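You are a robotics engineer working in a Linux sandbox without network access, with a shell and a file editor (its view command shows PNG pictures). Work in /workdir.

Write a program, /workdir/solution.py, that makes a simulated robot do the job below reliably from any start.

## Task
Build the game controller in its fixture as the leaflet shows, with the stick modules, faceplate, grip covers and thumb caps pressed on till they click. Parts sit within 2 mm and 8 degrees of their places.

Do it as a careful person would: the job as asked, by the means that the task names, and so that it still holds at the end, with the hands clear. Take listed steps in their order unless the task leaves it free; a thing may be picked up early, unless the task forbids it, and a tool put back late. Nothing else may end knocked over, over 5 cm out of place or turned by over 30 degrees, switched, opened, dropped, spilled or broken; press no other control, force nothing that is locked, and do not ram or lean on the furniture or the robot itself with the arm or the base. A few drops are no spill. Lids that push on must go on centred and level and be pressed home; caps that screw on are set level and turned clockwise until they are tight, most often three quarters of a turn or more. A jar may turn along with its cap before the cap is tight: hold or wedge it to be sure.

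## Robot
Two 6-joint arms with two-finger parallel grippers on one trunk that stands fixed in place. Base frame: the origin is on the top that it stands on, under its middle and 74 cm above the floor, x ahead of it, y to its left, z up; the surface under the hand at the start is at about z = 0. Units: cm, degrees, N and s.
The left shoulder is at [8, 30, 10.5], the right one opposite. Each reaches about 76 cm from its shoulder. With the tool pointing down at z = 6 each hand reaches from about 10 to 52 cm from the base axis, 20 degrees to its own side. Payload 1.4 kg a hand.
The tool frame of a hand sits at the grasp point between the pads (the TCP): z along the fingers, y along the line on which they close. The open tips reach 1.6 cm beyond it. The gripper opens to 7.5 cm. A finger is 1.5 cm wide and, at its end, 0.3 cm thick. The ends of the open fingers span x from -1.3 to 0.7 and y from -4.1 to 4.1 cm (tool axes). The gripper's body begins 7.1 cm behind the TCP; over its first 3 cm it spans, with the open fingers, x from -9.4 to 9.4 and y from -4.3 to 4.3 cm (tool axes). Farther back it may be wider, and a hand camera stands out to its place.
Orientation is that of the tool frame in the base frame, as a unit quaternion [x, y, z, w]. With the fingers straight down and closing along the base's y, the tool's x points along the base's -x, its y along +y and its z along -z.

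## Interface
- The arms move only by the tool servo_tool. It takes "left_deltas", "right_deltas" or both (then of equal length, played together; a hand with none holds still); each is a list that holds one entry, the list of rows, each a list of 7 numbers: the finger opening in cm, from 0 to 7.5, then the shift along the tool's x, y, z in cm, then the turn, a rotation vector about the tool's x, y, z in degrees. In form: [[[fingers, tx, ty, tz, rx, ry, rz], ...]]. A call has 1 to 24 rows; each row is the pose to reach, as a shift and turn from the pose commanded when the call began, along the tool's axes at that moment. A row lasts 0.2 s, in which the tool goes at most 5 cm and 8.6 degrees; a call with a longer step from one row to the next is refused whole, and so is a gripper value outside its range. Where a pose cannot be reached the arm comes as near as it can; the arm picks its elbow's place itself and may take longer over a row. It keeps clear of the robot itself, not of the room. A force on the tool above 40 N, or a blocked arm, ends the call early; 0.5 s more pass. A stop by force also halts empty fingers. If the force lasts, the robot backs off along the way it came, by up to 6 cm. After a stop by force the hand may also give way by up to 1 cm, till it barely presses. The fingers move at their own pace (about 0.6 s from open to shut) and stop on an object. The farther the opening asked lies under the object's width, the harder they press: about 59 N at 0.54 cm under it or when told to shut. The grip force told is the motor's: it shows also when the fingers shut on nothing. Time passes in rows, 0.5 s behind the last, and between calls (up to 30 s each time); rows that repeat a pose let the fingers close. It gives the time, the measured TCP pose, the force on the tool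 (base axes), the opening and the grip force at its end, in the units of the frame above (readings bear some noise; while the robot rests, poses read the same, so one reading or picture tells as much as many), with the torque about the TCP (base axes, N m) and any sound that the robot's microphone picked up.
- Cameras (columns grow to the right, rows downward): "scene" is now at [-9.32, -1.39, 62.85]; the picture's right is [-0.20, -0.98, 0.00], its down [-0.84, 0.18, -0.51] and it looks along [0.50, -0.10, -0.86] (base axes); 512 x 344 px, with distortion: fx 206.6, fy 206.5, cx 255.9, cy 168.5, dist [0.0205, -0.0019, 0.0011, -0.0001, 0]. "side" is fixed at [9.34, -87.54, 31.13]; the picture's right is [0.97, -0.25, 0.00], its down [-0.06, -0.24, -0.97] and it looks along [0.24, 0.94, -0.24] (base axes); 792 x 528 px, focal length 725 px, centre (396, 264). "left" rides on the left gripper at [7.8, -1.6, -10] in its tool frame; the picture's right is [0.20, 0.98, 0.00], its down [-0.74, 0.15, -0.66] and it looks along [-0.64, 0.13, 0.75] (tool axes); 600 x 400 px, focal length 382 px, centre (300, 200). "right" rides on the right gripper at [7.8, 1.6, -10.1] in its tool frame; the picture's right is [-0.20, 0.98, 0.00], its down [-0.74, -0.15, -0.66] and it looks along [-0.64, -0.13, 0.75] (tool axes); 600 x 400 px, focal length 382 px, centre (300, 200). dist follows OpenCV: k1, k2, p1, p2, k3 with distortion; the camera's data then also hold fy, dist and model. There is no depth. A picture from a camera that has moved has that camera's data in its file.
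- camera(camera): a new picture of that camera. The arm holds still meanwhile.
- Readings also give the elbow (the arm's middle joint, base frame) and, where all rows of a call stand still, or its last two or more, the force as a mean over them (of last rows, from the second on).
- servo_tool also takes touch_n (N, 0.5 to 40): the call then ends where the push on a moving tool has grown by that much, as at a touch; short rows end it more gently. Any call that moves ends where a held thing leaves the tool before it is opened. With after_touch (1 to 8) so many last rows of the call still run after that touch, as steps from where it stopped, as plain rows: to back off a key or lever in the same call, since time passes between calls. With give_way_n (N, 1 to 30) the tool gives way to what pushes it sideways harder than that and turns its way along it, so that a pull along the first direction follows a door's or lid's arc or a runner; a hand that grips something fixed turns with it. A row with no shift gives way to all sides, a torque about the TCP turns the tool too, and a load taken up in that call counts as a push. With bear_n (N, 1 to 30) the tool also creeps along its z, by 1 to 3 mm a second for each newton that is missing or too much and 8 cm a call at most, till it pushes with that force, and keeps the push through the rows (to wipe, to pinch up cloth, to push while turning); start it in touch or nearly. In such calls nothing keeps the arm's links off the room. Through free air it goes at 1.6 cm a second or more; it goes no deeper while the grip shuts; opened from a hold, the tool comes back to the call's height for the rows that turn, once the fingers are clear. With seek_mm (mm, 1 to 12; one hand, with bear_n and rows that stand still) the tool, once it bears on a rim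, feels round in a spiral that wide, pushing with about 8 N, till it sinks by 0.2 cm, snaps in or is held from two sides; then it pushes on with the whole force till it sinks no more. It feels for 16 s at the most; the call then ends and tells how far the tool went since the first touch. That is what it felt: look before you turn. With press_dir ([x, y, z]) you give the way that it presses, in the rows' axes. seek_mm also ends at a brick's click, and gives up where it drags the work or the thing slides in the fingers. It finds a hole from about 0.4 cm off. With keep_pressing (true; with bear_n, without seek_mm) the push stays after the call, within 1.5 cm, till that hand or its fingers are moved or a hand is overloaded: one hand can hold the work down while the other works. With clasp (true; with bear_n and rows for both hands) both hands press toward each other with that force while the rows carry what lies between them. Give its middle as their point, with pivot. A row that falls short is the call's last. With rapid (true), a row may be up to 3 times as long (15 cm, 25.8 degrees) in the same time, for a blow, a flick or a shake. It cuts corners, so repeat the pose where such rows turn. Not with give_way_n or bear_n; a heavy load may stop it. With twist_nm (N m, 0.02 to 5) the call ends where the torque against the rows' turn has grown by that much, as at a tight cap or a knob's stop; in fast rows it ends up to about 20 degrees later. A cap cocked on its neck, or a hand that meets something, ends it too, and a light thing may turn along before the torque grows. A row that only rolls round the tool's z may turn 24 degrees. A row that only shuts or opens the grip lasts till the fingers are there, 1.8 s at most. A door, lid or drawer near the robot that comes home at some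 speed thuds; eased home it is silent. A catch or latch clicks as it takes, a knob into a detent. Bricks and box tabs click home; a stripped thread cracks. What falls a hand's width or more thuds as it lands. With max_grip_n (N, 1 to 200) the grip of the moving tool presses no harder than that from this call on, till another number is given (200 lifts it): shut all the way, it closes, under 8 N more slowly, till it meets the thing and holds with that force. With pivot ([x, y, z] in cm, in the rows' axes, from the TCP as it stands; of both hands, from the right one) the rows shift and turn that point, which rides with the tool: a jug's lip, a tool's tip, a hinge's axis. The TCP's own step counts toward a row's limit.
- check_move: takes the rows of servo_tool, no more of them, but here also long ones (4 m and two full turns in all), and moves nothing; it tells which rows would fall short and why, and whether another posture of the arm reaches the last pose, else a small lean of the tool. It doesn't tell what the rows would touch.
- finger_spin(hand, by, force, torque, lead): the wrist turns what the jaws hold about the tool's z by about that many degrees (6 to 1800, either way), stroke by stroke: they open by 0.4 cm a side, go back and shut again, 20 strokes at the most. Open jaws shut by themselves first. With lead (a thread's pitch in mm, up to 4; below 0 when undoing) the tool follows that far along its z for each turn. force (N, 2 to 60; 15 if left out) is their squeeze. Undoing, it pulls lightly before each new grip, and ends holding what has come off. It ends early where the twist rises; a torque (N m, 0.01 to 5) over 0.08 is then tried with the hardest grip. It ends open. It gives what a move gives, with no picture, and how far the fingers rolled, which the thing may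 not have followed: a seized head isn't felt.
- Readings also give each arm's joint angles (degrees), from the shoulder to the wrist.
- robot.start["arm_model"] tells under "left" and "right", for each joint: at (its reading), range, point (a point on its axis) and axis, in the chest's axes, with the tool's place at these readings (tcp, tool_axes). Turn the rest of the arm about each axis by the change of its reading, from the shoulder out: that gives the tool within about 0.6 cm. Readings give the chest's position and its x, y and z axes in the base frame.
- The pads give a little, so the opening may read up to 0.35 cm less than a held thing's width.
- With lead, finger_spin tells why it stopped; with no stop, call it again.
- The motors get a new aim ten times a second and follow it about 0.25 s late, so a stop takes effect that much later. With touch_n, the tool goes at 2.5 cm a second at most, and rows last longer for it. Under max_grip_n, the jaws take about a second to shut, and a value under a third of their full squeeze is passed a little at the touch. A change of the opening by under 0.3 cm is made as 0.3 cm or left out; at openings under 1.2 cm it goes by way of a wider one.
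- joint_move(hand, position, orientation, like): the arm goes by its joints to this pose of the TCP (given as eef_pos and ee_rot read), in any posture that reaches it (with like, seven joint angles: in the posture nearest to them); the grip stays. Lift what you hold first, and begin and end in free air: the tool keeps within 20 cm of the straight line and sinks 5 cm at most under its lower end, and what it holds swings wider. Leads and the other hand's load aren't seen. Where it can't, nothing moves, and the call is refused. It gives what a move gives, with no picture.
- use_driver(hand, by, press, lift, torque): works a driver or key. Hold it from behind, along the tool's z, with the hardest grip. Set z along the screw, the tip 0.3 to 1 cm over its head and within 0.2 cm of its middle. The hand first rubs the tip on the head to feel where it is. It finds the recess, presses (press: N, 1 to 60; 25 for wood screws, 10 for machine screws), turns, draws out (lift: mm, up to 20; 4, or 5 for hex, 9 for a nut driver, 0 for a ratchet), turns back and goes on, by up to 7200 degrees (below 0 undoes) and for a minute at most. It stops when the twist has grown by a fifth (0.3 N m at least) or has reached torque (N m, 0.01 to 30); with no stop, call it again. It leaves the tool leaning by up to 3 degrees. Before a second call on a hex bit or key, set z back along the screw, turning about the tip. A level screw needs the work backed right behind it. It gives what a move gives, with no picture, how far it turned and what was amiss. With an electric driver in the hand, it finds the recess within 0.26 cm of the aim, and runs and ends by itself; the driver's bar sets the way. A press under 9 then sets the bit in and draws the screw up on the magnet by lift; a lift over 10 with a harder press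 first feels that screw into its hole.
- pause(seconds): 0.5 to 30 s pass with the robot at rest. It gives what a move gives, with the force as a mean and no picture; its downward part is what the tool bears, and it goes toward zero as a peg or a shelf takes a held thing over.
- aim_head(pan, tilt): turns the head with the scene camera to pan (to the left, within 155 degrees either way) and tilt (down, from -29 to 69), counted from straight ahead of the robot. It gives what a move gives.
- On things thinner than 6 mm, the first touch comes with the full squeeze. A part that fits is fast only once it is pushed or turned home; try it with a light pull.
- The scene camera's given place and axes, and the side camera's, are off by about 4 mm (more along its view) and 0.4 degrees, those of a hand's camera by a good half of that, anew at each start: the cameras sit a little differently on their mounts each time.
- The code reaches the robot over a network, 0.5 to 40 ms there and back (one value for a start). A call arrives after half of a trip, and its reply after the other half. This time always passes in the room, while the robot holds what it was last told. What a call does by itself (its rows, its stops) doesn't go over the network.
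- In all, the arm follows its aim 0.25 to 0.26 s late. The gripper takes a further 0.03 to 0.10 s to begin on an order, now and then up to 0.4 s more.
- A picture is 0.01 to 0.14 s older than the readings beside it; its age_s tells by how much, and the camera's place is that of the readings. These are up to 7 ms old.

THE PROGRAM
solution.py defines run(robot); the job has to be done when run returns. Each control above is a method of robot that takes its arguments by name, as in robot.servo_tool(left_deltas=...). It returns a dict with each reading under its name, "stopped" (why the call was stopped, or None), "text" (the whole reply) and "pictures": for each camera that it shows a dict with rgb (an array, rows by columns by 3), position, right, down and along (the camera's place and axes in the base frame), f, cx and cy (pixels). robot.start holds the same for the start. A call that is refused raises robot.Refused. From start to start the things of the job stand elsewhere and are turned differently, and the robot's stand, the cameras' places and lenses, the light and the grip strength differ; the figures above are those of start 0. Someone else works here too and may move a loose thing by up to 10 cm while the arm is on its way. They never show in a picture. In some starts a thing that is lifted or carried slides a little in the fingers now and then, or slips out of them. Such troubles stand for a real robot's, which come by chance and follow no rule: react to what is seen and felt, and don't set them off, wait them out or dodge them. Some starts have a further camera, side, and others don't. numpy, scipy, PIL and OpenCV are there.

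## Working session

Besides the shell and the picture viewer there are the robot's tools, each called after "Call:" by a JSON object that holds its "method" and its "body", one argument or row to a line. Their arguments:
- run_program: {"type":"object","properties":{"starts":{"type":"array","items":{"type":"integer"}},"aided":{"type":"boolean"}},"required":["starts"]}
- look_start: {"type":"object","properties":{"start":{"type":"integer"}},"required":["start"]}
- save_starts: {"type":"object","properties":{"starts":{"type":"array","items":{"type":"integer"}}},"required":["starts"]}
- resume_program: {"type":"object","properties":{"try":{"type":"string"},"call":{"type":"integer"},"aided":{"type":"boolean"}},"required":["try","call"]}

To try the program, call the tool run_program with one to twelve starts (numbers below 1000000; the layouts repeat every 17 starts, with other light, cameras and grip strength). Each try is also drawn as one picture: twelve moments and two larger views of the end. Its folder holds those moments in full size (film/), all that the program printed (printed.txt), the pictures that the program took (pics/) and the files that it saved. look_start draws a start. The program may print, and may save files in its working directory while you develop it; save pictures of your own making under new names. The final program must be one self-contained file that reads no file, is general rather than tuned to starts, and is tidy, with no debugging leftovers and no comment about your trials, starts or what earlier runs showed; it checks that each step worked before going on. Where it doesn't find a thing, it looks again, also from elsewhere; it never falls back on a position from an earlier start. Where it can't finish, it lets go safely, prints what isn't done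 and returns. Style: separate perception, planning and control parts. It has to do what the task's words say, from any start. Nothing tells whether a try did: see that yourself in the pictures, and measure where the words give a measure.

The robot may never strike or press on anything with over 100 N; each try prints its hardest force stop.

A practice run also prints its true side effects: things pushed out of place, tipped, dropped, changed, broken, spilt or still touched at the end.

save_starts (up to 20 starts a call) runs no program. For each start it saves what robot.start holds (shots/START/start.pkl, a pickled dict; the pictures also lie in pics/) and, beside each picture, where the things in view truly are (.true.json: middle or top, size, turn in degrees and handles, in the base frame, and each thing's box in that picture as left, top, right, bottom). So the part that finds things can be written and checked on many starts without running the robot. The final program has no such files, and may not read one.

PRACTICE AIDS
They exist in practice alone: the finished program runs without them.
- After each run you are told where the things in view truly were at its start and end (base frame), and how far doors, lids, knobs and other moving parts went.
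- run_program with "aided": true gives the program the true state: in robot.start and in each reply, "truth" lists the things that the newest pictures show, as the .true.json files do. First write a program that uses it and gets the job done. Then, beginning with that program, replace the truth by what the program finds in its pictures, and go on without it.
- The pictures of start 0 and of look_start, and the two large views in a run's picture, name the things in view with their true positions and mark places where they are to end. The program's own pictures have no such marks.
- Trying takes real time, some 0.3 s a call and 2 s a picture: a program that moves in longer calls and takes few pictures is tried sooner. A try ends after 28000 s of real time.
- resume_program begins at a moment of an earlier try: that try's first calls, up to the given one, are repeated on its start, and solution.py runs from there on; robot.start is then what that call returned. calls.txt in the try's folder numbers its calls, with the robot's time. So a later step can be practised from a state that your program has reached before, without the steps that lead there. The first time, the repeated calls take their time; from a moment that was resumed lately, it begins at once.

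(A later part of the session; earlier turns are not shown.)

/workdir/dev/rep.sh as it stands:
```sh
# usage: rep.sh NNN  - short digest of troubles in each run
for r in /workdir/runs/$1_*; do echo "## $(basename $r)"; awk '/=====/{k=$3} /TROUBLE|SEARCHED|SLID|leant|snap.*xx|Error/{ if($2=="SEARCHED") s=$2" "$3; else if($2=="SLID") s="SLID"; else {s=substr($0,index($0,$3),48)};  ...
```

```bash
cd /workdir; cat src/90_job.py; cat dev/exp/e14.py; cat src/60_arm.py
```

```text
# =====================================================================================
# The job
# =====================================================================================

MISHAPS = (Trouble, ValueError, IndexError, cv2.error)


class Job(Assembler):
    """Goes through the leaflet, and sets things right when a step fails."""

    def prepare(self):
        self.get_bearings()
        for arm in self.arms:
            self.calibrate(arm)
        views = self.look_over(self.world.search_area(self.arms), 24)
        self.survey = views  #D
        self.world.trays = find_trays(views)
        identify(self.world, views, self.missing())
        LOG('missing', [shape.name for shape in self.missing()])  #D

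    def missing(self):
        """The shapes of the parts whose places are not known."""
        shapes = [step.shape for step in STEPS]
        for thing in self.world.loose + self.world.seated:
            if thing.shape in shapes:
                shapes.remove(thing.shape)
        return shapes

    def search(self, shape, last, radius, afresh):
        """Looks for a shape round where it last was, or with no radius for all that is missing, everywhere."""
        area, self.world.hints = self.world.search_area(self.arms), []
        if radius:
            near = last.middle
            views = self.look_over(area[np.linalg.norm(area[:, :2] - near[:2], axis=1) < radius], radius // 2)
            identify(self.world, views, [shape], near, radius)
        else:
            views = self.look_over(area, 24)
            if afresh:
                self.world.loose, self.world.mirages = [], []
            identify(self.world, views, self.missing())
        LOG('SEARCHED', radius, [thing.middle for thing in self.world.loose if thing.shape is shape], [(thing.middle, round(thing.score, 2)) for thing in self.world.hints if thing.shape is shape])  #D

    def find(self, step, last):
        """A loose part for a step, seen from close by. The one last worked on comes before its twin."""
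        world, shape = self.world, step.shape
        if last in world.loose and self.inspect(last, step, 0.5):
            return last
        twins = list(world.loose)
        for level, radius in enumerate((13, 25, None, None) if last else (0, None, None)):
            if radius != 0:
                self.search(shape, last, radius, level == (3 if last else 2))
            least = 0.5 if radius is not None else 0.45
            hints = sorted((hint for hint in world.hints if hint.shape is shape), key=lambda hint: -hint.score)
            things = [thing for thing in world.loose if thing.shape is shape and (thing not in twins or radius is None)]
            for thing in things:
                if self.inspect(thing, step, least):
                    return thing
            for hint in islice((hint for hint in hints if not any(overlap(hint, other) for other in world.loose)), 3):
                world.loose.append(hint)
                if self.inspect(hint, step, least, False):
                    return hint
        return None

    def advance(self, thing, step):
        """Takes a thing one move nearer to its seat. Says if it got there, and then pushes it home if need be."""
        if not self.is_guided(thing, step) or self.pushed and not self.is_home(thing, step):
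            self.pushed = False
            move, opening = self.plan(thing, step)
            self.tried.append(move)
            self.pick(thing, move, opening)
            if move.detour:
                self.put_down(move.goal)
                return False
            self.insert(step, inv(self.world.fixture) @ move.goal)
            if not (step.clicks and self.clicked() or self.check(thing, step)):
                return False
        self.push_home(thing, step)
        return True

    def do(self, step):
        """Seats a step's part, looking anew after each move that did not get it there."""
        world, self.tried, self.pushed = self.world, [], False
        self.forget_clicks()
        thing = next((thing for thing in world.loose if thing.shape is step.shape), None)
        for _ in range(12):
            try:
                before = thing and thing.at
                thing = self.find(step, thing)
                if thing is None:
                    break
                if before is not None:
                    thing.keep_way_up(before)
                arrived = self.advance(thing, step)
            except MISHAPS as mishap:
                LOG('MISHAP', traceback.format_exc() if not isinstance(mishap, Trouble) else '')  #D
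                print("Starting again on the %s: %s" % (step.shape.name, mishap))
                self.free_hand()
                arrived = False
            if arrived and self.is_home(thing, step):
                thing.at = world.fixture @ step.nearest_seat(inv(world.fixture) @ thing.at)
                world.loose.remove(thing)
                world.seated.append(thing)
                return
        raise Trouble("the %s %s" % (step.shape.name, "could not be seated" if thing else "was not found"))


def run(robot):
    job, left = Job(robot), list(STEPS)
    try:
        job.prepare()
        while left:
            job.do(left[0])
            left.pop(0)
        print("Done: all parts are seated.")
    except MISHAPS as mishap:
        print("Stopped, as %s. Not done: %s." % (mishap, ", ".join(step.shape.name for step in left)))
    if job.working:
        with suppress(Trouble):
            job.park()
_print=print
def print(*a,**k):
    if k: return _print(*a,**k)
    LOG('PRINT',*a)
def run(robot):
    robot=Counted(robot);k0=0;RESUME=None
    #RESUME
    if RESUME:
        r,k0=RESUME;b=restore(robot,pickle.load(open(f'/workdir/runs/{r}/state{k0}.pkl','rb')),Job)
    else: b=Job(robot)
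    k=-1
    try:
        if not RESUME: b.prepare()
        for k,st in list(enumerate(STEPS))[k0:]:
            pickle.dump(state(b),open(f'state{k}.pkl','wb'));LOG('=====',k,st.shape.name)
            b.do(st)
        _print('done')
    except MISHAPS as t:
        _print(k,t);LOG(traceback.format_exc())
    finally:
        try: b.working and b.park()
        except Trouble: _print('unparked')
        save(b);import resource;_print(round(time.time()-T00),resource.getrusage(0).ru_maxrss//1000,'MB')
# =====================================================================================
# Control, part 1: moving one soft arm whose joints stick and slip
# =====================================================================================


class Trouble(Exception):
    """A step did not go as planned."""


def short_rows(reply):
    """The numbers of the rows that a reply tells to be out of reach."""
    listed = re.search(r"row ([\d, ]+)\(row", reply["text"])
    return [int(number) for number in listed[1].split(",")] if listed else []


class Arm:
    """Commands are made in joint space, where friction can be allowed for joint by joint."""

    DRAG = np.array([0.52, 1.17, 0.92, 0.67, 0.72, 0.66])
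    BREAKAWAY = np.array([0.85, 1.85, 1.45, 0.9, 0.9, 0.8])
    YIELD = np.array([0.55, 0.7, 0.75, 0.52, 0.5, 0.5])
    SCATTER = 0.07
    STIFFNESS = np.array([1.4, 1.4, 1.4, 0.7, 0.2, 0.2])

    def __init__(self, robot, side):
        start = robot.start
        self.robot, self.side = robot, side
        self.chain = Chain(start["arm_model"][side], pose(start["chest position"], np.array(start["chest axes"]).T))
        self.calibration = Calibration(self.chain, inv(read_pose(start, side)) @ camera_pose(start["pictures"][side]))
        self.bias = np.array([0.0, -0.1, -0.2, 0.1, 0.0, 0.0])
        self.breakaway = np.array([self.BREAKAWAY, self.BREAKAWAY])
        self.opening, self.lost, self.clicks = OPEN, False, 0
        self.park = self.drawn_in(0)
        self.read(start)
        self.aim = self.q.copy()

    def drawn_in(self, outward):
        """Readings with the hand raised near the base, which is turned outward by an angle."""
        return np.array([outward * np.sign(self.chain.points[0, 1]) * self.chain.axes[0, 2], -5.0, 100.0, 80.0, 90.0, 0.0])

    def read(self, reply):
        self.reply = reply
        self.q = self.chain.joints_of(reply, self.side)
        self.width = reply[self.side + "_grip_width"]
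        self.force = np.array(reply[self.side + "_contact_force"], float)  #D

    def tool(self):
        return self.calibration.tool(self.q, self.strain())

    def strain(self):
        return self.aim - self.q - self.bias

    def rest(self):
        """Makes the robot's own aim the pose that it has, so that rows can be counted from there. Says if it did."""
        target = self.chain.forward(self.q)[0]
        self.aim = self.q.copy()
        try:
            self.read(self.robot.joint_move(hand=self.side, position=target[:3, 3].tolist(),
                                            orientation=Rotation.from_matrix(target[:3, :3]).as_quat().tolist()))
        except self.robot.Refused:
            return False
        return True

    def rows(self, aims):
        """The robot's rows for joint aims. Their rotation vectors go on smoothly beyond half a turn."""
        steps = inv(self.chain.forward(self.aim)[0]) @ self.chain.forward(aims)[0]
        vectors = rotvec(steps[:, :3, :3])
        for before, vector in zip(vectors, vectors[1:]):
            vector += 360 * unit(vector) * np.round((before - vector) @ unit(vector) / 360)
        return np.c_[np.full(len(steps), self.opening), steps[:, :3, 3], vectors].tolist()

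    def send(self, aims, **options):
        """Plays joint aims, one a row, and counts the clicks that are heard. The last aim may be just out of reach."""
        aims = np.array(aims)
        for first in range(0, len(aims), 24):
            part = aims[first:first + 24]
            try:
                self.read(self.robot.servo_tool(**{self.side + "_deltas": [self.rows(part)]}, rapid=True, **options))
            except self.robot.Refused as refusal:
                raise Trouble("a move of the %s arm was refused: %s" % (self.side, refusal))
            self.aim, self.clicks = part[-1], self.clicks + self.reply["text"].count("snap")
            if self.reply["stopped"] or short_rows(self.reply):
                if not self.reply["stopped"] and np.abs(aims[-1] - self.q).max() < 3 and self.rest():
                    return
                reason = self.reply["stopped"] or "out of reach"
                self.lost = "left the tool" in reason
                self.recover(not self.lost)
                raise Trouble("the %s arm was stopped: %s" % (self.side, reason))

    def recover(self, blocked):
        """After a stop, when the robot's aim is no longer known: rises if need be, and takes a new aim."""
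        if not blocked and self.rest():
            return
        for _ in range(3):
            up = read_pose(self.reply, self.side)[2, :3]
            rows = [[self.opening, *(up * height), 0.0, 0.0, 0.0] for height in (1.0, 2.0, 3.0, 3.0)]
            self.read(self.robot.servo_tool(**{self.side + "_deltas": [rows]}))
            if self.rest():
                break

    def look(self):
        picture = self.robot.camera(camera=self.side)["pictures"][self.side]
        return HandView(picture, self.calibration, self.q, self.strain(), self.width)

    def aims_along(self, waypoints, speed, smooth=False):
        """Aims that go through joint waypoints, leading each joint by its friction, and end unstrained."""
        stops, aims, sense = np.vstack([self.q, waypoints]), [], np.zeros(6)
        for leg in [stops] if smooth else zip(stops, stops[1:]):
            def at(shares):
                return np.transpose([np.interp(shares, np.linspace(0, 1, len(leg)), joint) for joint in np.transpose(leg)])

            tools = self.chain.forward(at(np.linspace(0, 1, 7)))[0]
            length, turning = np.linalg.norm(np.reshape([*map(offset_between, tools, tools[1:])], (-1, 2, 3)), axis=2).sum(0)
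            share = np.linspace(0, 1, int(1.3 * max(length, turning / 3.2, np.abs(leg[-1] - leg[0]).max() / 2.5) / speed) + 3)
            path = at(share - 0.6 * np.sin(2 * np.pi * share) / (2 * np.pi))
            for before, after in zip(path, path[1:]):
                sense = np.clip(sense + (after - before) / 0.15, -1, 1)
                aims.append(after + self.bias + self.DRAG * sense)
        return np.array(aims + aims[-1:] * 2 + [stops[-1] + self.bias])

    def follow(self, waypoints, speed=4.0, smooth=False):
        self.send(self.aims_along(waypoints, speed, smooth))

    def would_miss(self, waypoints, then=()):
        """Which of 24 aims, along these waypoints and then at some more, the robot says it would not reach."""
        aims = self.aims_along(waypoints, 2.0)
        aims = np.vstack([aims[np.linspace(0, len(aims) - 2, 25 - len(then)).astype(int)[1:]], *then])
        try:
            return short_rows(self.robot.check_move(**{self.side + "_deltas": [self.rows(aims)]}))
        except self.robot.Refused:
            return []

    def hindrance(self, tool):
        """How many of eight nudges the robot would cut short at a pose, to keep the hand off its body. Infinite if it can't get there."""
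        above, there = self.calibration.joints(np.array([flat(z=3.0) @ tool, tool]))[0]
        pulls = [q + self.BREAKAWAY * (0, up, out, out, 0, 0) for q in (above, there) for up, out in product((-1, 1), repeat=2)]
        missed = self.would_miss([np.r_[above[0], self.park[1:5], above[5]], above], [above, there] + pulls)
        return np.inf if {15, 16} & set(missed) else sum(row > 16 for row in missed)

    def nudge(self, change):
        """Small joint steps, made by a short pull beyond each joint's breakaway."""
        before, sense, moving = self.q, np.sign(change), change != 0
        way = (sense > 0).astype(int), np.arange(6)
        pull = sense * self.breakaway[way] + change / self.YIELD
        self.send([before + self.bias + pull, before + self.bias + change])
        missing = np.clip((change - (self.q - before)) * sense / self.YIELD, -0.3, 0.3)
        self.breakaway[way] += np.where(moving, 0.35 * missing, 0)
        self.breakaway = np.clip(self.breakaway, 0.4 * self.BREAKAWAY, 2.2 * self.BREAKAWAY)

    def set_fingers(self, opening, **options):
        self.opening, self.lost = min(opening, OPEN), False
        self.send([self.aim], **options)

    def jacobian(self, point):
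        """True shift of a point that rides with the tool, and turn, for a degree of each joint."""
        moved = self.calibration.tool(self.q + 0.1 * np.eye(6)) @ inv(self.calibration.tool(self.q))
        return np.vstack([(carried(moved, point[None])[:, 0] - point).T, rotvec(moved[:, :3, :3]).T]) / 0.1

    def shift_to(self, tool, speed=2.0):
        """Goes straight to a tool pose nearby, or as near as the joints allow."""
        start = self.calibration.tool(self.q)
        count = 1 + int(np.linalg.norm(tool[:3, 3] - start[:3, 3]) / 2)
        tools = [start @ step_of(twist_of(inv(start) @ tool) * (k + 1) / count) for k in range(count)]
        self.follow([self.calibration.nearest_joints(tool) for tool in tools], speed, smooth=True)

    def rise(self, height, speed=1.0):
        self.shift_to(flat(z=height) @ self.calibration.tool(self.q), speed)

    def trim(self, carried_pose, goal, tolerance, above=0.0, tries=4):
        """Nudges the fewest joints till a pose in the tool frame is at its goal, or a dip above it. Says if it was."""
        for attempt in range(tries):
            at = self.tool() @ carried_pose
            jacobian = self.jacobian(at[:3, 3])
            along_dip = np.eye(6) - np.outer(jacobian[:, 1] / jacobian[2, 1] * (1, 1, 0, 1, 1, 1), np.eye(6)[2]) * (above > 0)
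            error = (along_dip @ offset_between(at, goal) + (0, 0, above, 0, 0, 0)) / tolerance
            jacobian = along_dip @ jacobian / np.array(tolerance)[:, None]
            LOG('trim', np.round(error, 1))  #D
            if error @ error < 1.5:
                return attempt == 0
            options = []
            for chosen in list(product((0, 1), repeat=6))[1:]:
                part = jacobian * chosen
                change = np.linalg.solve(part.T @ part + 0.5 * np.eye(6), part.T @ error)
                options.append((np.sum((part @ change - error) ** 2) + np.sum((part * self.SCATTER) ** 2), change))
            change = min(options, key=lambda option: option[0])[1]
            self.nudge(change / max(1.0, np.abs(change).max() / 1.5))
        return False

    def dip(self, point, depth):
        """Lowers a point by the shoulder alone, while the other joints stick. Returns how far it sank."""
        before, rate = self.q[1], -self.jacobian(point)[2, 1]
        aim = self.aim.copy()
        aim[1] = before + self.bias[1] + max(self.DRAG[1] + depth / rate, self.breakaway[1, 1] + 0.2)
        self.send([aim] * 2)
        aim[1] = self.q[1] + self.bias[1]
        self.send([aim])
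        return (self.q[1] - before) * rate

    def press(self, point, forces):
        """Pushes a point straight down, harder and harder till something clicks. Says if it did."""
        lead = -self.jacobian(point)[2] / DEG / 100 / self.STIFFNESS
        base, clicks = self.q + self.bias + (0, self.DRAG[1], 0, 0, 0, 0), self.clicks
        for last, force in zip((0, *forces), forces):
            self.send([base + lead * newtons for newtons in (*np.linspace(last, force, 4)[1:], force)])
            LOG('press', force, self.force)  #D
            if self.clicks > clicks:
                break
        self.send([self.aim + share * (self.q + self.bias - self.aim) for share in (0.4, 0.8, 1.0)])
        return self.clicks > clicks
```

Call:
{"method": "run_program", "body": {
  "starts": [1053,1026,1029,1030]
}}

```text
start 1053: the program ran to its end; ended at 2012 s after 1783 calls; force stops 0; side effects: none; picture: runs/048_start1053/film.png
truly, at the start (base frame, cm): battery pack middle [30.7, 13.8, 0.9], turned -56.0 degrees; main circuit board middle [41.0, 11.9, 1.8], turned -91.0 degrees; rumble motor middle [19.6, 25.5, 0.7], turned 169.0 degrees; shoulder button middle [49.2, -5.9, 0.8], turned 150.0 degrees; rumble motor middle [10.1, 15.8, 0.7], turned -73.0 degrees; shoulder button middle [37.5, 26.8, 0.8], turned 59.0 degrees; yellow face button middle [22.6, -21.1, 0.9], turned 22.0 degrees; blue face button middle [47.2, -20.1, 0.9], turned -143.0 degrees; green face button middle [20.4, -45.5, 0.9], turned -46.0 degrees; direction pad middle [12.6, -23.2, 1.0], turned -130.0 degrees; centre button middle [17.3, -26.6, 0.8], turned -148.0 degrees; white faceplate middle [40.9, -34.2, 1.5], turned -90.0 degrees; orange stick module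 middle [19.2, 13.3, 1.1], turned -78.0 degrees; orange thumb cap middle [18.5, -23.2, 0.9], turned 8.0 degrees; left grip cover middle [43.3, 29.4, 1.0], turned 120.0 degrees; purple stick module middle [43.5, -19.8, 1.1], turned -166.0 degrees
truly, at the end (base frame, cm): main circuit board middle [32.9, -11.1, 3.0], turned -90.0 degrees; rumble motor middle [28.7, -4.5, 2.9], turned -91.0 degrees; shoulder button middle [36.2, -7.1, 2.8], turned -90.0 degrees; rumble motor middle [28.6, -17.5, 2.9], turned -90.0 degrees; yellow face button middle [34.5, -16.4, 4.4], turned -160.0 degrees; red face button middle [33.3, -17.6, 4.4], turned 150.0 degrees; blue face button middle [32.1, -16.4, 4.4], turned -86.0 degrees; green face button middle [33.3, -15.2, 4.4], turned -20.0 degrees; direction pad middle [33.4, -5.8, 4.5], turned 89.0 degrees; centre button middle [34.6, -11.1, 4.3], turned -90.0 degrees; white faceplate middle [33.2, -11.1, 3.8], turned -90.0 degrees; orange stick module middle [32.1, -9.1, 3.8], turned -90.0 degrees; orange thumb cap middle [32.1, -9.0, 5.0], turned -52.0 degrees; left grip cover middle [28.4, -4.8, 3.7], turned -91.0 degrees; purple stick module middle [32.0, -13.3, 3.8], turned -91.0 degrees; purple thumb cap middle [32.0, -13.2, 5.0], turned 81.0 degrees
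done
1225 902 MB

start 1026: the program ran to its end; ended at 1624 s after 1403 calls; force stops 0; side effects: none; picture: runs/048_start1026/film.png
truly, at the start (base frame, cm): battery pack middle [44.7, 12.7, 0.5], turned 20.0 degrees; main circuit board middle [42.5, 28.5, 1.8], turned -85.0 degrees; rumble motor middle [20.3, 24.1, 0.7], turned 82.0 degrees; shoulder button middle [45.3, -0.3, 0.8], turned 65.0 degrees; rumble motor middle [14.5, 13.2, 0.7], turned 32.0 degrees; shoulder button middle [9.9, 1.4, 0.8], turned -78.0 degrees; yellow face button middle [36.1, -18.9, 1.3], turned 66.0 degrees; red face button middle [31.1, -8.6, 0.9], turned 103.0 degrees; blue face button middle [47.0, 6.6, 0.9], turned 46.0 degrees; green face button middle [20.3, -4.2, 0.9], turned -124.0 degrees; direction pad middle [42.9, -5.3, 1.0], turned 144.0 degrees; centre button middle [37.4, -32.9, 0.8], turned 96.0 degrees; white faceplate middle [40.9, -19.2, 1.5], turned -90.0 degrees; orange stick module middle [22.5, 29.1, 1.1], turned 118.0 degrees; orange thumb cap middle [33.1, -33.0, 0.9], turned 151.0 degrees; left grip cover middle [28.9, 46.3, 1.0], turned -6.0 degrees
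truly, at the end (base frame, cm): battery pack middle [32.7, 4.0, 2.0], turned 90.0 degrees; main circuit board middle [32.9, 4.0, 3.0], turned -90.0 degrees; rumble motor middle [28.7, -2.5, 2.9], turned -90.0 degrees; shoulder button middle [36.2, 8.0, 2.8], turned -90.0 degrees; rumble motor middle [28.7, 10.5, 2.9], turned -90.0 degrees; shoulder button middle [36.2, 0.0, 2.8], turned -90.0 degrees; yellow face button middle [34.6, -1.3, 4.4], turned -84.0 degrees; red face button middle [33.4, -2.5, 4.4], turned 166.0 degrees; blue face button middle [32.2, -1.3, 4.4], turned 29.0 degrees; green face button middle [33.4, -0.1, 4.4], turned -127.0 degrees; direction pad middle [33.4, 9.3, 4.5], turned 90.0 degrees; centre button middle [34.6, 4.0, 4.3], turned -89.0 degrees; white faceplate middle [33.3, 4.0, 3.8], turned -90.0 degrees; orange stick module middle [32.1, 6.0, 3.8], turned -90.0 degrees; orange thumb cap middle [32.1, 6.1, 5.0], turned 18.0 degrees; left grip cover middle [28.4, 10.2, 3.7], turned -90.0 degrees
done
978 853 MB

start 1029: the program ran to its end; ended at 1561 s after 1250 calls; force stops 0; side effects: none; picture: runs/048_start1029/film.png
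truly, at the start (base frame, cm): battery pack middle [44.7, 8.5, 0.5], turned 56.0 degrees; main circuit board middle [42.4, 25.4, 1.8], turned -97.0 degrees; rumble motor middle [18.3, 31.0, 0.7], turned -59.0 degrees; shoulder button middle [24.0, 43.4, 0.8], turned 178.0 degrees; rumble motor middle [29.0, 26.4, 1.1], turned -160.0 degrees; shoulder button middle [40.1, -0.2, 0.8], turned 77.0 degrees; yellow face button middle [30.7, -8.3, 0.9], turned 177.0 degrees; red face button middle [11.6, -16.9, 0.9], turned -111.0 degrees; blue face button middle [49.9, 6.4, 0.9], turned 180.0 degrees; green face button middle [15.2, -21.6, 0.9], turned 133.0 degrees; direction pad middle [44.2, 1.5, 1.0], turned -96.0 degrees; centre button middle [33.2, -33.5, 0.8], turned 87.0 degrees; white faceplate middle [40.9, -19.2, 1.5], turned -90.0 degrees; orange stick module middle [17.9, 0.9, 1.1], turned 166.0 degrees; orange thumb cap middle [29.9, -18.4, 1.3], turned -32.0 degrees; left grip cover middle [32.7, 19.4, 1.4], turned 70.0 degrees
truly, at the end (base frame, cm): battery pack middle [32.7, 4.1, 2.0], turned -90.0 degrees; main circuit board middle [32.9, 4.0, 3.0], turned -90.0 degrees; rumble motor middle [28.7, 10.5, 2.9], turned -90.0 degrees; shoulder button middle [36.2, 8.0, 2.8], turned -90.0 degrees; rumble motor middle [28.7, -2.5, 2.9], turned -90.0 degrees; shoulder button middle [36.2, 0.1, 2.8], turned -90.0 degrees; yellow face button middle [34.6, -1.2, 4.4], turned -171.0 degrees; red face button middle [33.4, -2.5, 4.4], turned 21.0 degrees; blue face button middle [32.2, -1.2, 4.4], turned -60.0 degrees; green face button middle [33.4, -0.1, 4.4], turned -90.0 degrees; direction pad middle [33.4, 9.3, 4.5], turned -180.0 degrees; centre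 button middle [34.6, 4.0, 4.3], turned 90.0 degrees; white faceplate middle [33.3, 4.1, 3.8], turned -90.0 degrees; orange stick module middle [32.1, 6.0, 3.8], turned -89.0 degrees; orange thumb cap middle [32.1, 6.1, 5.0], turned -79.0 degrees; left grip cover middle [28.4, 10.2, 3.7], turned -90.0 degrees
done
909 816 MB

start 1030: the program ran to its end; ended at 1692 s after 1356 calls; force stops 0; side effects: none; picture: runs/048_start1030/film.png
truly, at the start (base frame, cm): battery pack middle [34.7, 36.6, 0.5], turned 139.0 degrees; main circuit board middle [41.6, 17.2, 1.8], turned -90.0 degrees; rumble motor middle [20.1, 2.4, 0.7], turned 145.0 degrees; shoulder button middle [30.8, 30.8, 0.8], turned -97.0 degrees; rumble motor middle [48.2, 14.6, 0.7], turned -127.0 degrees; shoulder button middle [43.9, 3.6, 0.8], turned 102.0 degrees; yellow face button middle [41.5, -4.3, 0.9], turned 123.0 degrees; red face button middle [42.1, -1.2, 0.9], turned -179.0 degrees; blue face button middle [38.6, -16.8, 0.9], turned 141.0 degrees; green face button middle [15.5, -20.5, 0.9], turned 103.0 degrees; centre button middle [40.8, -9.7, 0.8], turned -72.0 degrees; white faceplate middle [40.9, -29.2, 1.5], turned -90.0 degrees; orange stick module middle [19.0, 25.3, 1.1], turned -33.0 degrees; orange thumb cap middle [22.6, -14.9, 0.9], turned -70.0 degrees; left grip cover middle [47.7, 9.1, 1.0], turned -162.0 degrees; purple stick module middle [43.0, -15.4, 1.1], turned -15.0 degrees
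truly, at the end (base frame, cm): battery pack middle [32.7, -6.0, 2.0], turned 90.0 degrees; main circuit board middle [32.9, -6.1, 3.0], turned -90.0 degrees; rumble motor middle [28.7, -12.5, 2.9], turned -90.0 degrees; shoulder button middle [36.2, -10.1, 2.8], turned -90.0 degrees; rumble motor middle [28.7, 0.5, 2.9], turned -90.0 degrees; shoulder button middle [36.2, -2.1, 2.8], turned -90.0 degrees; yellow face button middle [34.5, -11.4, 4.4], turned 123.0 degrees; red face button middle [33.3, -12.6, 4.4], turned 161.0 degrees; blue face button middle [32.1, -11.4, 4.4], turned -174.0 degrees; green face button middle [33.3, -10.2, 4.4], turned -151.0 degrees; direction pad middle [33.4, -0.8, 4.5], turned -90.0 degrees; centre button middle [34.6, -6.1, 4.3], turned 90.0 degrees; white faceplate middle [33.2, -6.1, 3.8], turned -90.0 degrees; orange stick module middle [32.1, -4.1, 3.8], turned -90.0 degrees; orange thumb cap middle [32.1, -4.0, 5.0], turned 172.0 degrees; left grip cover middle [28.4, 0.2, 3.7], turned -90.0 degrees
done
992 878 MB
```

```bash
cd /workdir; bash dev/rep.sh 048; grep -h EASED runs/048_*/log.txt | head -40; grep -c follow runs/048_*/log.txt
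```

```text
## 048_start1026
0@203 the left arm was stopped: out of reach; 0@211 SEARCHED 13; 0@255 SLID; 1@313 the left arm has no free way; 4@526 SLID; 9@742 SLID; 9@744 SLID; 9@791 SLID; 9@796 SLID; 9@806 SLID; 9@806 the right grip cover has slid too far in the fin; 9@811 the right grip cover has slid too far in the fin; 14@1089 SLID; 15@1140 SLID; 17@1290 SLID; 17@1301 SLID; 17@1301 SLID; 18@1338 the right arm has no free way; 
## 048_start1029
2@296 SLID; 2@298 the fixture is not seen where it was; 2@302 SLID; 6@532 the fingers missed the orange stick module; 14@978 SLID; 14@978 SLID; 14@980 SLID; 
## 048_start1030
0@234 SLID; 0@234 SLID; 1@270 SLID; 2@286 the battery pack is not seen where it was; 2@304 SEARCHED 13; 9@777 SLID; 9@779 SLID; 9@779 SLID; 9@781 SLID; 9@781 SLID; 9@781 the right grip cover has slid too far in the fin; 9@782 there is no room to put the right grip cover dow; 9@783 there is no room to put the right grip cover dow; 9@784 there is no room to put the right grip cover dow; 9@802 SEARCHED 13; 9@846 SEARCHED 25; 13@1036 SLID; 13@1036 SLID; 13@1038 SLID; 14@1082 SLID; 14@1082 SLID; 14@1084 SLID; 15@1135 SLID; 15@1140 SLID; 15@1140 SLID; 
## 048_start1053
@164 the left arm was stopped: out of reach; 0@208 SLID; 0@210 SLID; 2@368 the battery pack can't be brought there as it is; 2@407 SLID; 2@407 SLID; 2@445 SLID; 4@667 the shoulder button does not go in; 7@861 the purple stick module is not seen where it was; 7@874 the purple stick module is not seen where it was; 13@1209 SEARCHED 13; 13@1242 SLID; 15@1350 the centre button is not seen where it was; 15@1469 SLID; 15@1469 SLID; 16@1582 SLID; 16@1582 SLID; 16@1613 SLID; 16@1613 SLID; 
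runs/048_start1026/log.txt:46
runs/048_start1029/log.txt:46
runs/048_start1030/log.txt:43
runs/048_start1053/log.txt:56
```

View /workdir/runs/048_start1053/film.png

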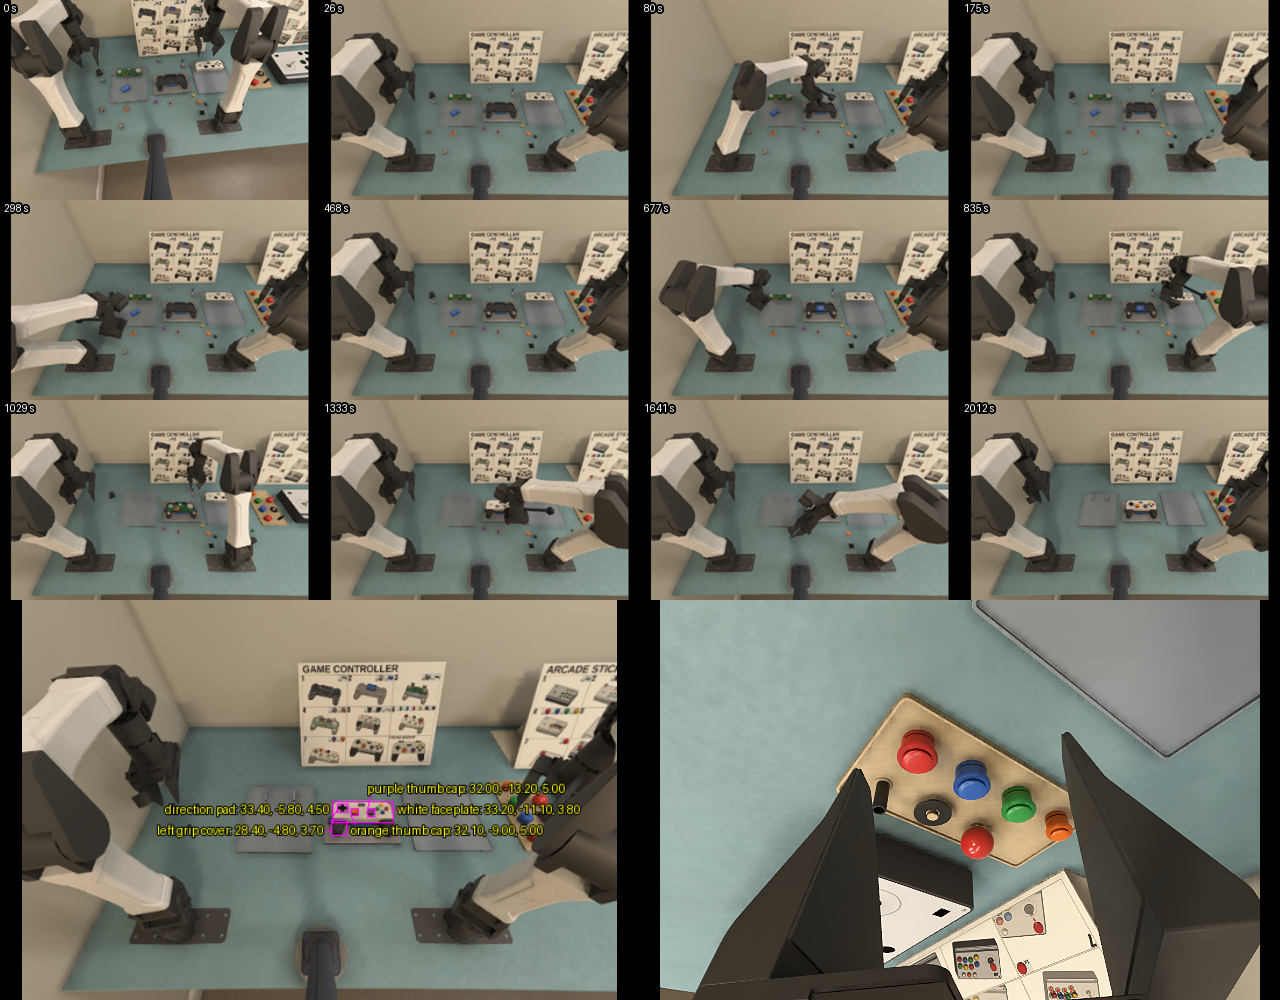

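```bash
cd /workdir; awk '/===== 9 /,/===== 10 /' runs/048_start1030/log.txt | grep -v trim | cut -c1-220 | head -70; echo; awk '/===== 9 /,/===== 10 /' runs/048_start1026/log.txt | grep -v trim | cut -c1-220 | head -70
```

```text
727 ===== 9 right grip cover
736 inspect 0.91 [-0.01  0.19  0.  ] 0.0
738   >> right hand would fall short: row 22, 24 (row 22: the arm would meet the robot's body; short by 0.6 cm and 1.0 degrees; no clear posture reaches the last pose from here; it does with the tool turned by [-14.0, 4.
738 MOVE right 5.7 [ 17.99 -30.38   0.91] pitch -10 w 3.75  6.0 gap -0.4 2  0
740   >> right hand would fall short: row 22, 24 (row 22: the arm would meet the robot's body; short by 0.6 cm and 1.0 degrees; no clear posture reaches the last pose from here; it does with the tool turned by [-14.0, 4.
740 MOVE right 5.7 [ 17.99 -30.38   0.91] pitch -10 w 3.75  4.8 gap -0.4 2  0
742   >> right hand would fall short: row 22, 24 (row 22: the arm would meet the robot's body; short by 0.6 cm and 1.0 degrees; no clear posture reaches the last pose from here; it does with the tool turned by [-14.0, 4.
742 MOVE right 5.7 [ 17.99 -30.38   0.91] pitch -10 w 3.75  4.3 gap -0.4 2  0
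744 MOVE right 5.8 [ 17.99 -30.38   0.91] pitch -20 w 3.75  6.0 gap 0.8 0  0
747 follow 0.95 [-0.02 -0.03  0.03  0.01  0.03 -0.21] [-0.84 -0.29  3.42] 5.95
749 follow 0.76 [0.02 0.04 0.03 0.06 0.04 0.17] [-0.09 -0.25  1.  ] 5.95
758 grip 3.7 3.75 30.8
759 hold 0.86 [-0.09 -0.   -0.12 -0.27  0.07  0.2 ]
763 track 0.64
765 track 0.71
768 track 0.61
770 track 0.59
777 SLID 0.46 0.6 0.22 [-0.01 -0.16 -0.09 -7.6  -0.04  0.  ]
777 track 0.46
777 LOWERED [-0.04 -0.21  0.14 -8.61  0.38  0.09] 0.45 0.44
779 SLID 0.35 0.52 0.22 [ 0.   -0.25  0.45  0.04  0.02 -0.01]
779 SLID 0.35 0.55 0.21 [ 0.   -0.24  0.39 -0.69  0.03 -0.03]
779 track 0.35
781 SLID 0.27 0.6 0.18 [ 0.   -0.2   0.46  1.44  0.    0.  ]
781 SLID 0.27 0.61 0.18 [ 0.   -0.21  0.46  1.15  0.    0.01]
781 track 0.27
781 TROUBLE the right grip cover has slid too far in the fingers
781 MISHAP 
781 PRINT Starting again on the right grip cover: the right grip cover has slid too far in the fingers
782 TROUBLE there is no room to put the right grip cover down
783 TROUBLE there is no room to put the right grip cover down
784 TROUBLE there is no room to put the right grip cover down
802 LOOKED 4 0
802 LOOKED 4 0
802 SEARCHED 13 [] [(array([ 28.22, -12.16,   2.06]), 0.28), (array([ 41.2 , -21.81,   1.33]), 0.26), (array([ 41.32, -22.7 ,   1.29]), 0.19)]
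806   >> heard: snap
810 inspect 0.27 [ 1.39 -0.52  2.38] 89.1
840 LOOKED 9 1
846 LOOKED 11 0
846 SEARCHED 25 [array([ 55.1 , -14.58,   2.01])] [(array([54.73, -5.97,  1.99]), 0.43), (array([ 41.03, -32.56,   2.05]), 0.29), (array([53.44,  0.69,  1.97]), 0.28), (array([ 29.53, -12.79,   5.37]), 0.22), (array([ 26
854 inspect 0.33 [-1.52 -0.05 -0.34] 90.2
860 inspect 0.37 [-1.27 -0.76 -0.33] 90.0
868 inspect 0.41 [ 1.32 -1.53  0.01] 90.0
874 inspect 0.13 [-0.89  0.5  -0.99] 91.7
874 CHECK 0.79 0.94 [-0.01 -0.   -0.02  0.07  0.08  0.18] [0.79]
874 CHECK 0.98 0.95 [ 0.01 -0.01 -0.03  0.66  0.05  0.34] [0.98]
874 ===== 10 faceplate

713 ===== 9 right grip cover
722 inspect 0.92 [-0.06 -0.04  0.01] 0.0
724 MOVE right 7.0 [ 9.47 -6.18  0.92] pitch 10 w 3.2  5.4 gap 3.2 0  0
728 follow 0.92 [ 0.05  0.05 -0.02 -0.03 -0.01 -0.  ] [ 0.29 -0.24  3.6 ] 5.4
731 follow 0.83 [ 0.04 -0.03  0.    0.02 -0.02 -0.15] [-0.03 -0.07  1.3 ] 5.4
732   >> right hand out of reach, approached as far as the arm can: row 1 (row 1: the arm would meet the robot's body; short by 0.4 cm and 1.0 degrees)
737 grip 3.16 3.2 27.4
738 hold 0.86 [-0.09 -0.03  0.01  0.25 -0.53 -0.65]
742 SLID 0.12 0.39 0.05 [ 0.03  0.    0.07  0.56 -4.45 -0.08]
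742 track 0.12
744 SLID 0.45 0.57 0.11 [ 0.03  0.   -0.01  0.34 -3.01 -0.01]
744 track 0.45
746 track 0.4
751 track 0.5
753 track 0.45
758 track 0.26
758 LOWERED [-0.    0.11  0.58 -0.5   0.01 -0.24] 0.45 0.66
760 track 0.35
762 track 0.21
764 track 0.23
769 track 0.23
769 LOWERED [-0.01  0.07  0.47 -0.39  0.17  0.19] 0.45 0.65
770 press 12 [-0.2 -1.9 11.7]
771 press 20 [-0.6  0.  19.7]
772 press 26 [-1.1  0.8 24.1]
773 press 32 [-0.3 -0.1 25.8]
776 track 0.07
781 track 0.15
786 track 0.07
791 SLID 0.13 0.2 0.46 [ 0.02  0.   -0.17  0.22 -1.94 -0.01]
791 track 0.13
796 SLID 0.16 0.25 0.47 [-0.08 -0.02 -0.01  0.03 -0.49  0.  ]
796 track 0.16
801 track 0.1
806 SLID 0.09 0.42 -0.15 [ 0.17  0.03 -1.07  0.33 -2.9  -0.02]
806 track 0.09
806 TROUBLE the right grip cover has slid too far in the fingers
806 MISHAP 
806 PRINT Starting again on the right grip cover: the right grip cover has slid too far in the fingers
811 track 0.02
811 TROUBLE the right grip cover has slid too far in the fingers
825 inspect 0.87 [-0.15 -0.27  0.33] 0.1
826 MOVE right 5.3 [ 30.89 -14.13   1.3 ] pitch -10 w 3.2  5.4 gap 16.4 0  0
829 follow 0.92 [-0.09  0.05  0.    0.01  0.06  0.27] [-0.23 -0.04  3.48] 5.4
831 follow 0.87 [ 0.01 -0.01  0.   -0.02  0.07  0.01] [ 0.08 -0.13  1.39] 5.4
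833 grip 3.28 3.2 27.8
834 hold 0.92 [ 0.03 -0.03  0.04 -0.12 -0.46 -0.19]
839 track 0.6
841 track 0.49
846 track 0.5
850 track 0.45
857 track 0.64
857 LOWERED [-0.04 -0.05  0.18 -1.06  1.52  0.64] 0.45 0.75
858 press 12 [ 0.2  0.  10.2]
859   >> heard: snap
859 press 20 [-0.8  0.5 15.8]
862 ===== 10 faceplate
```

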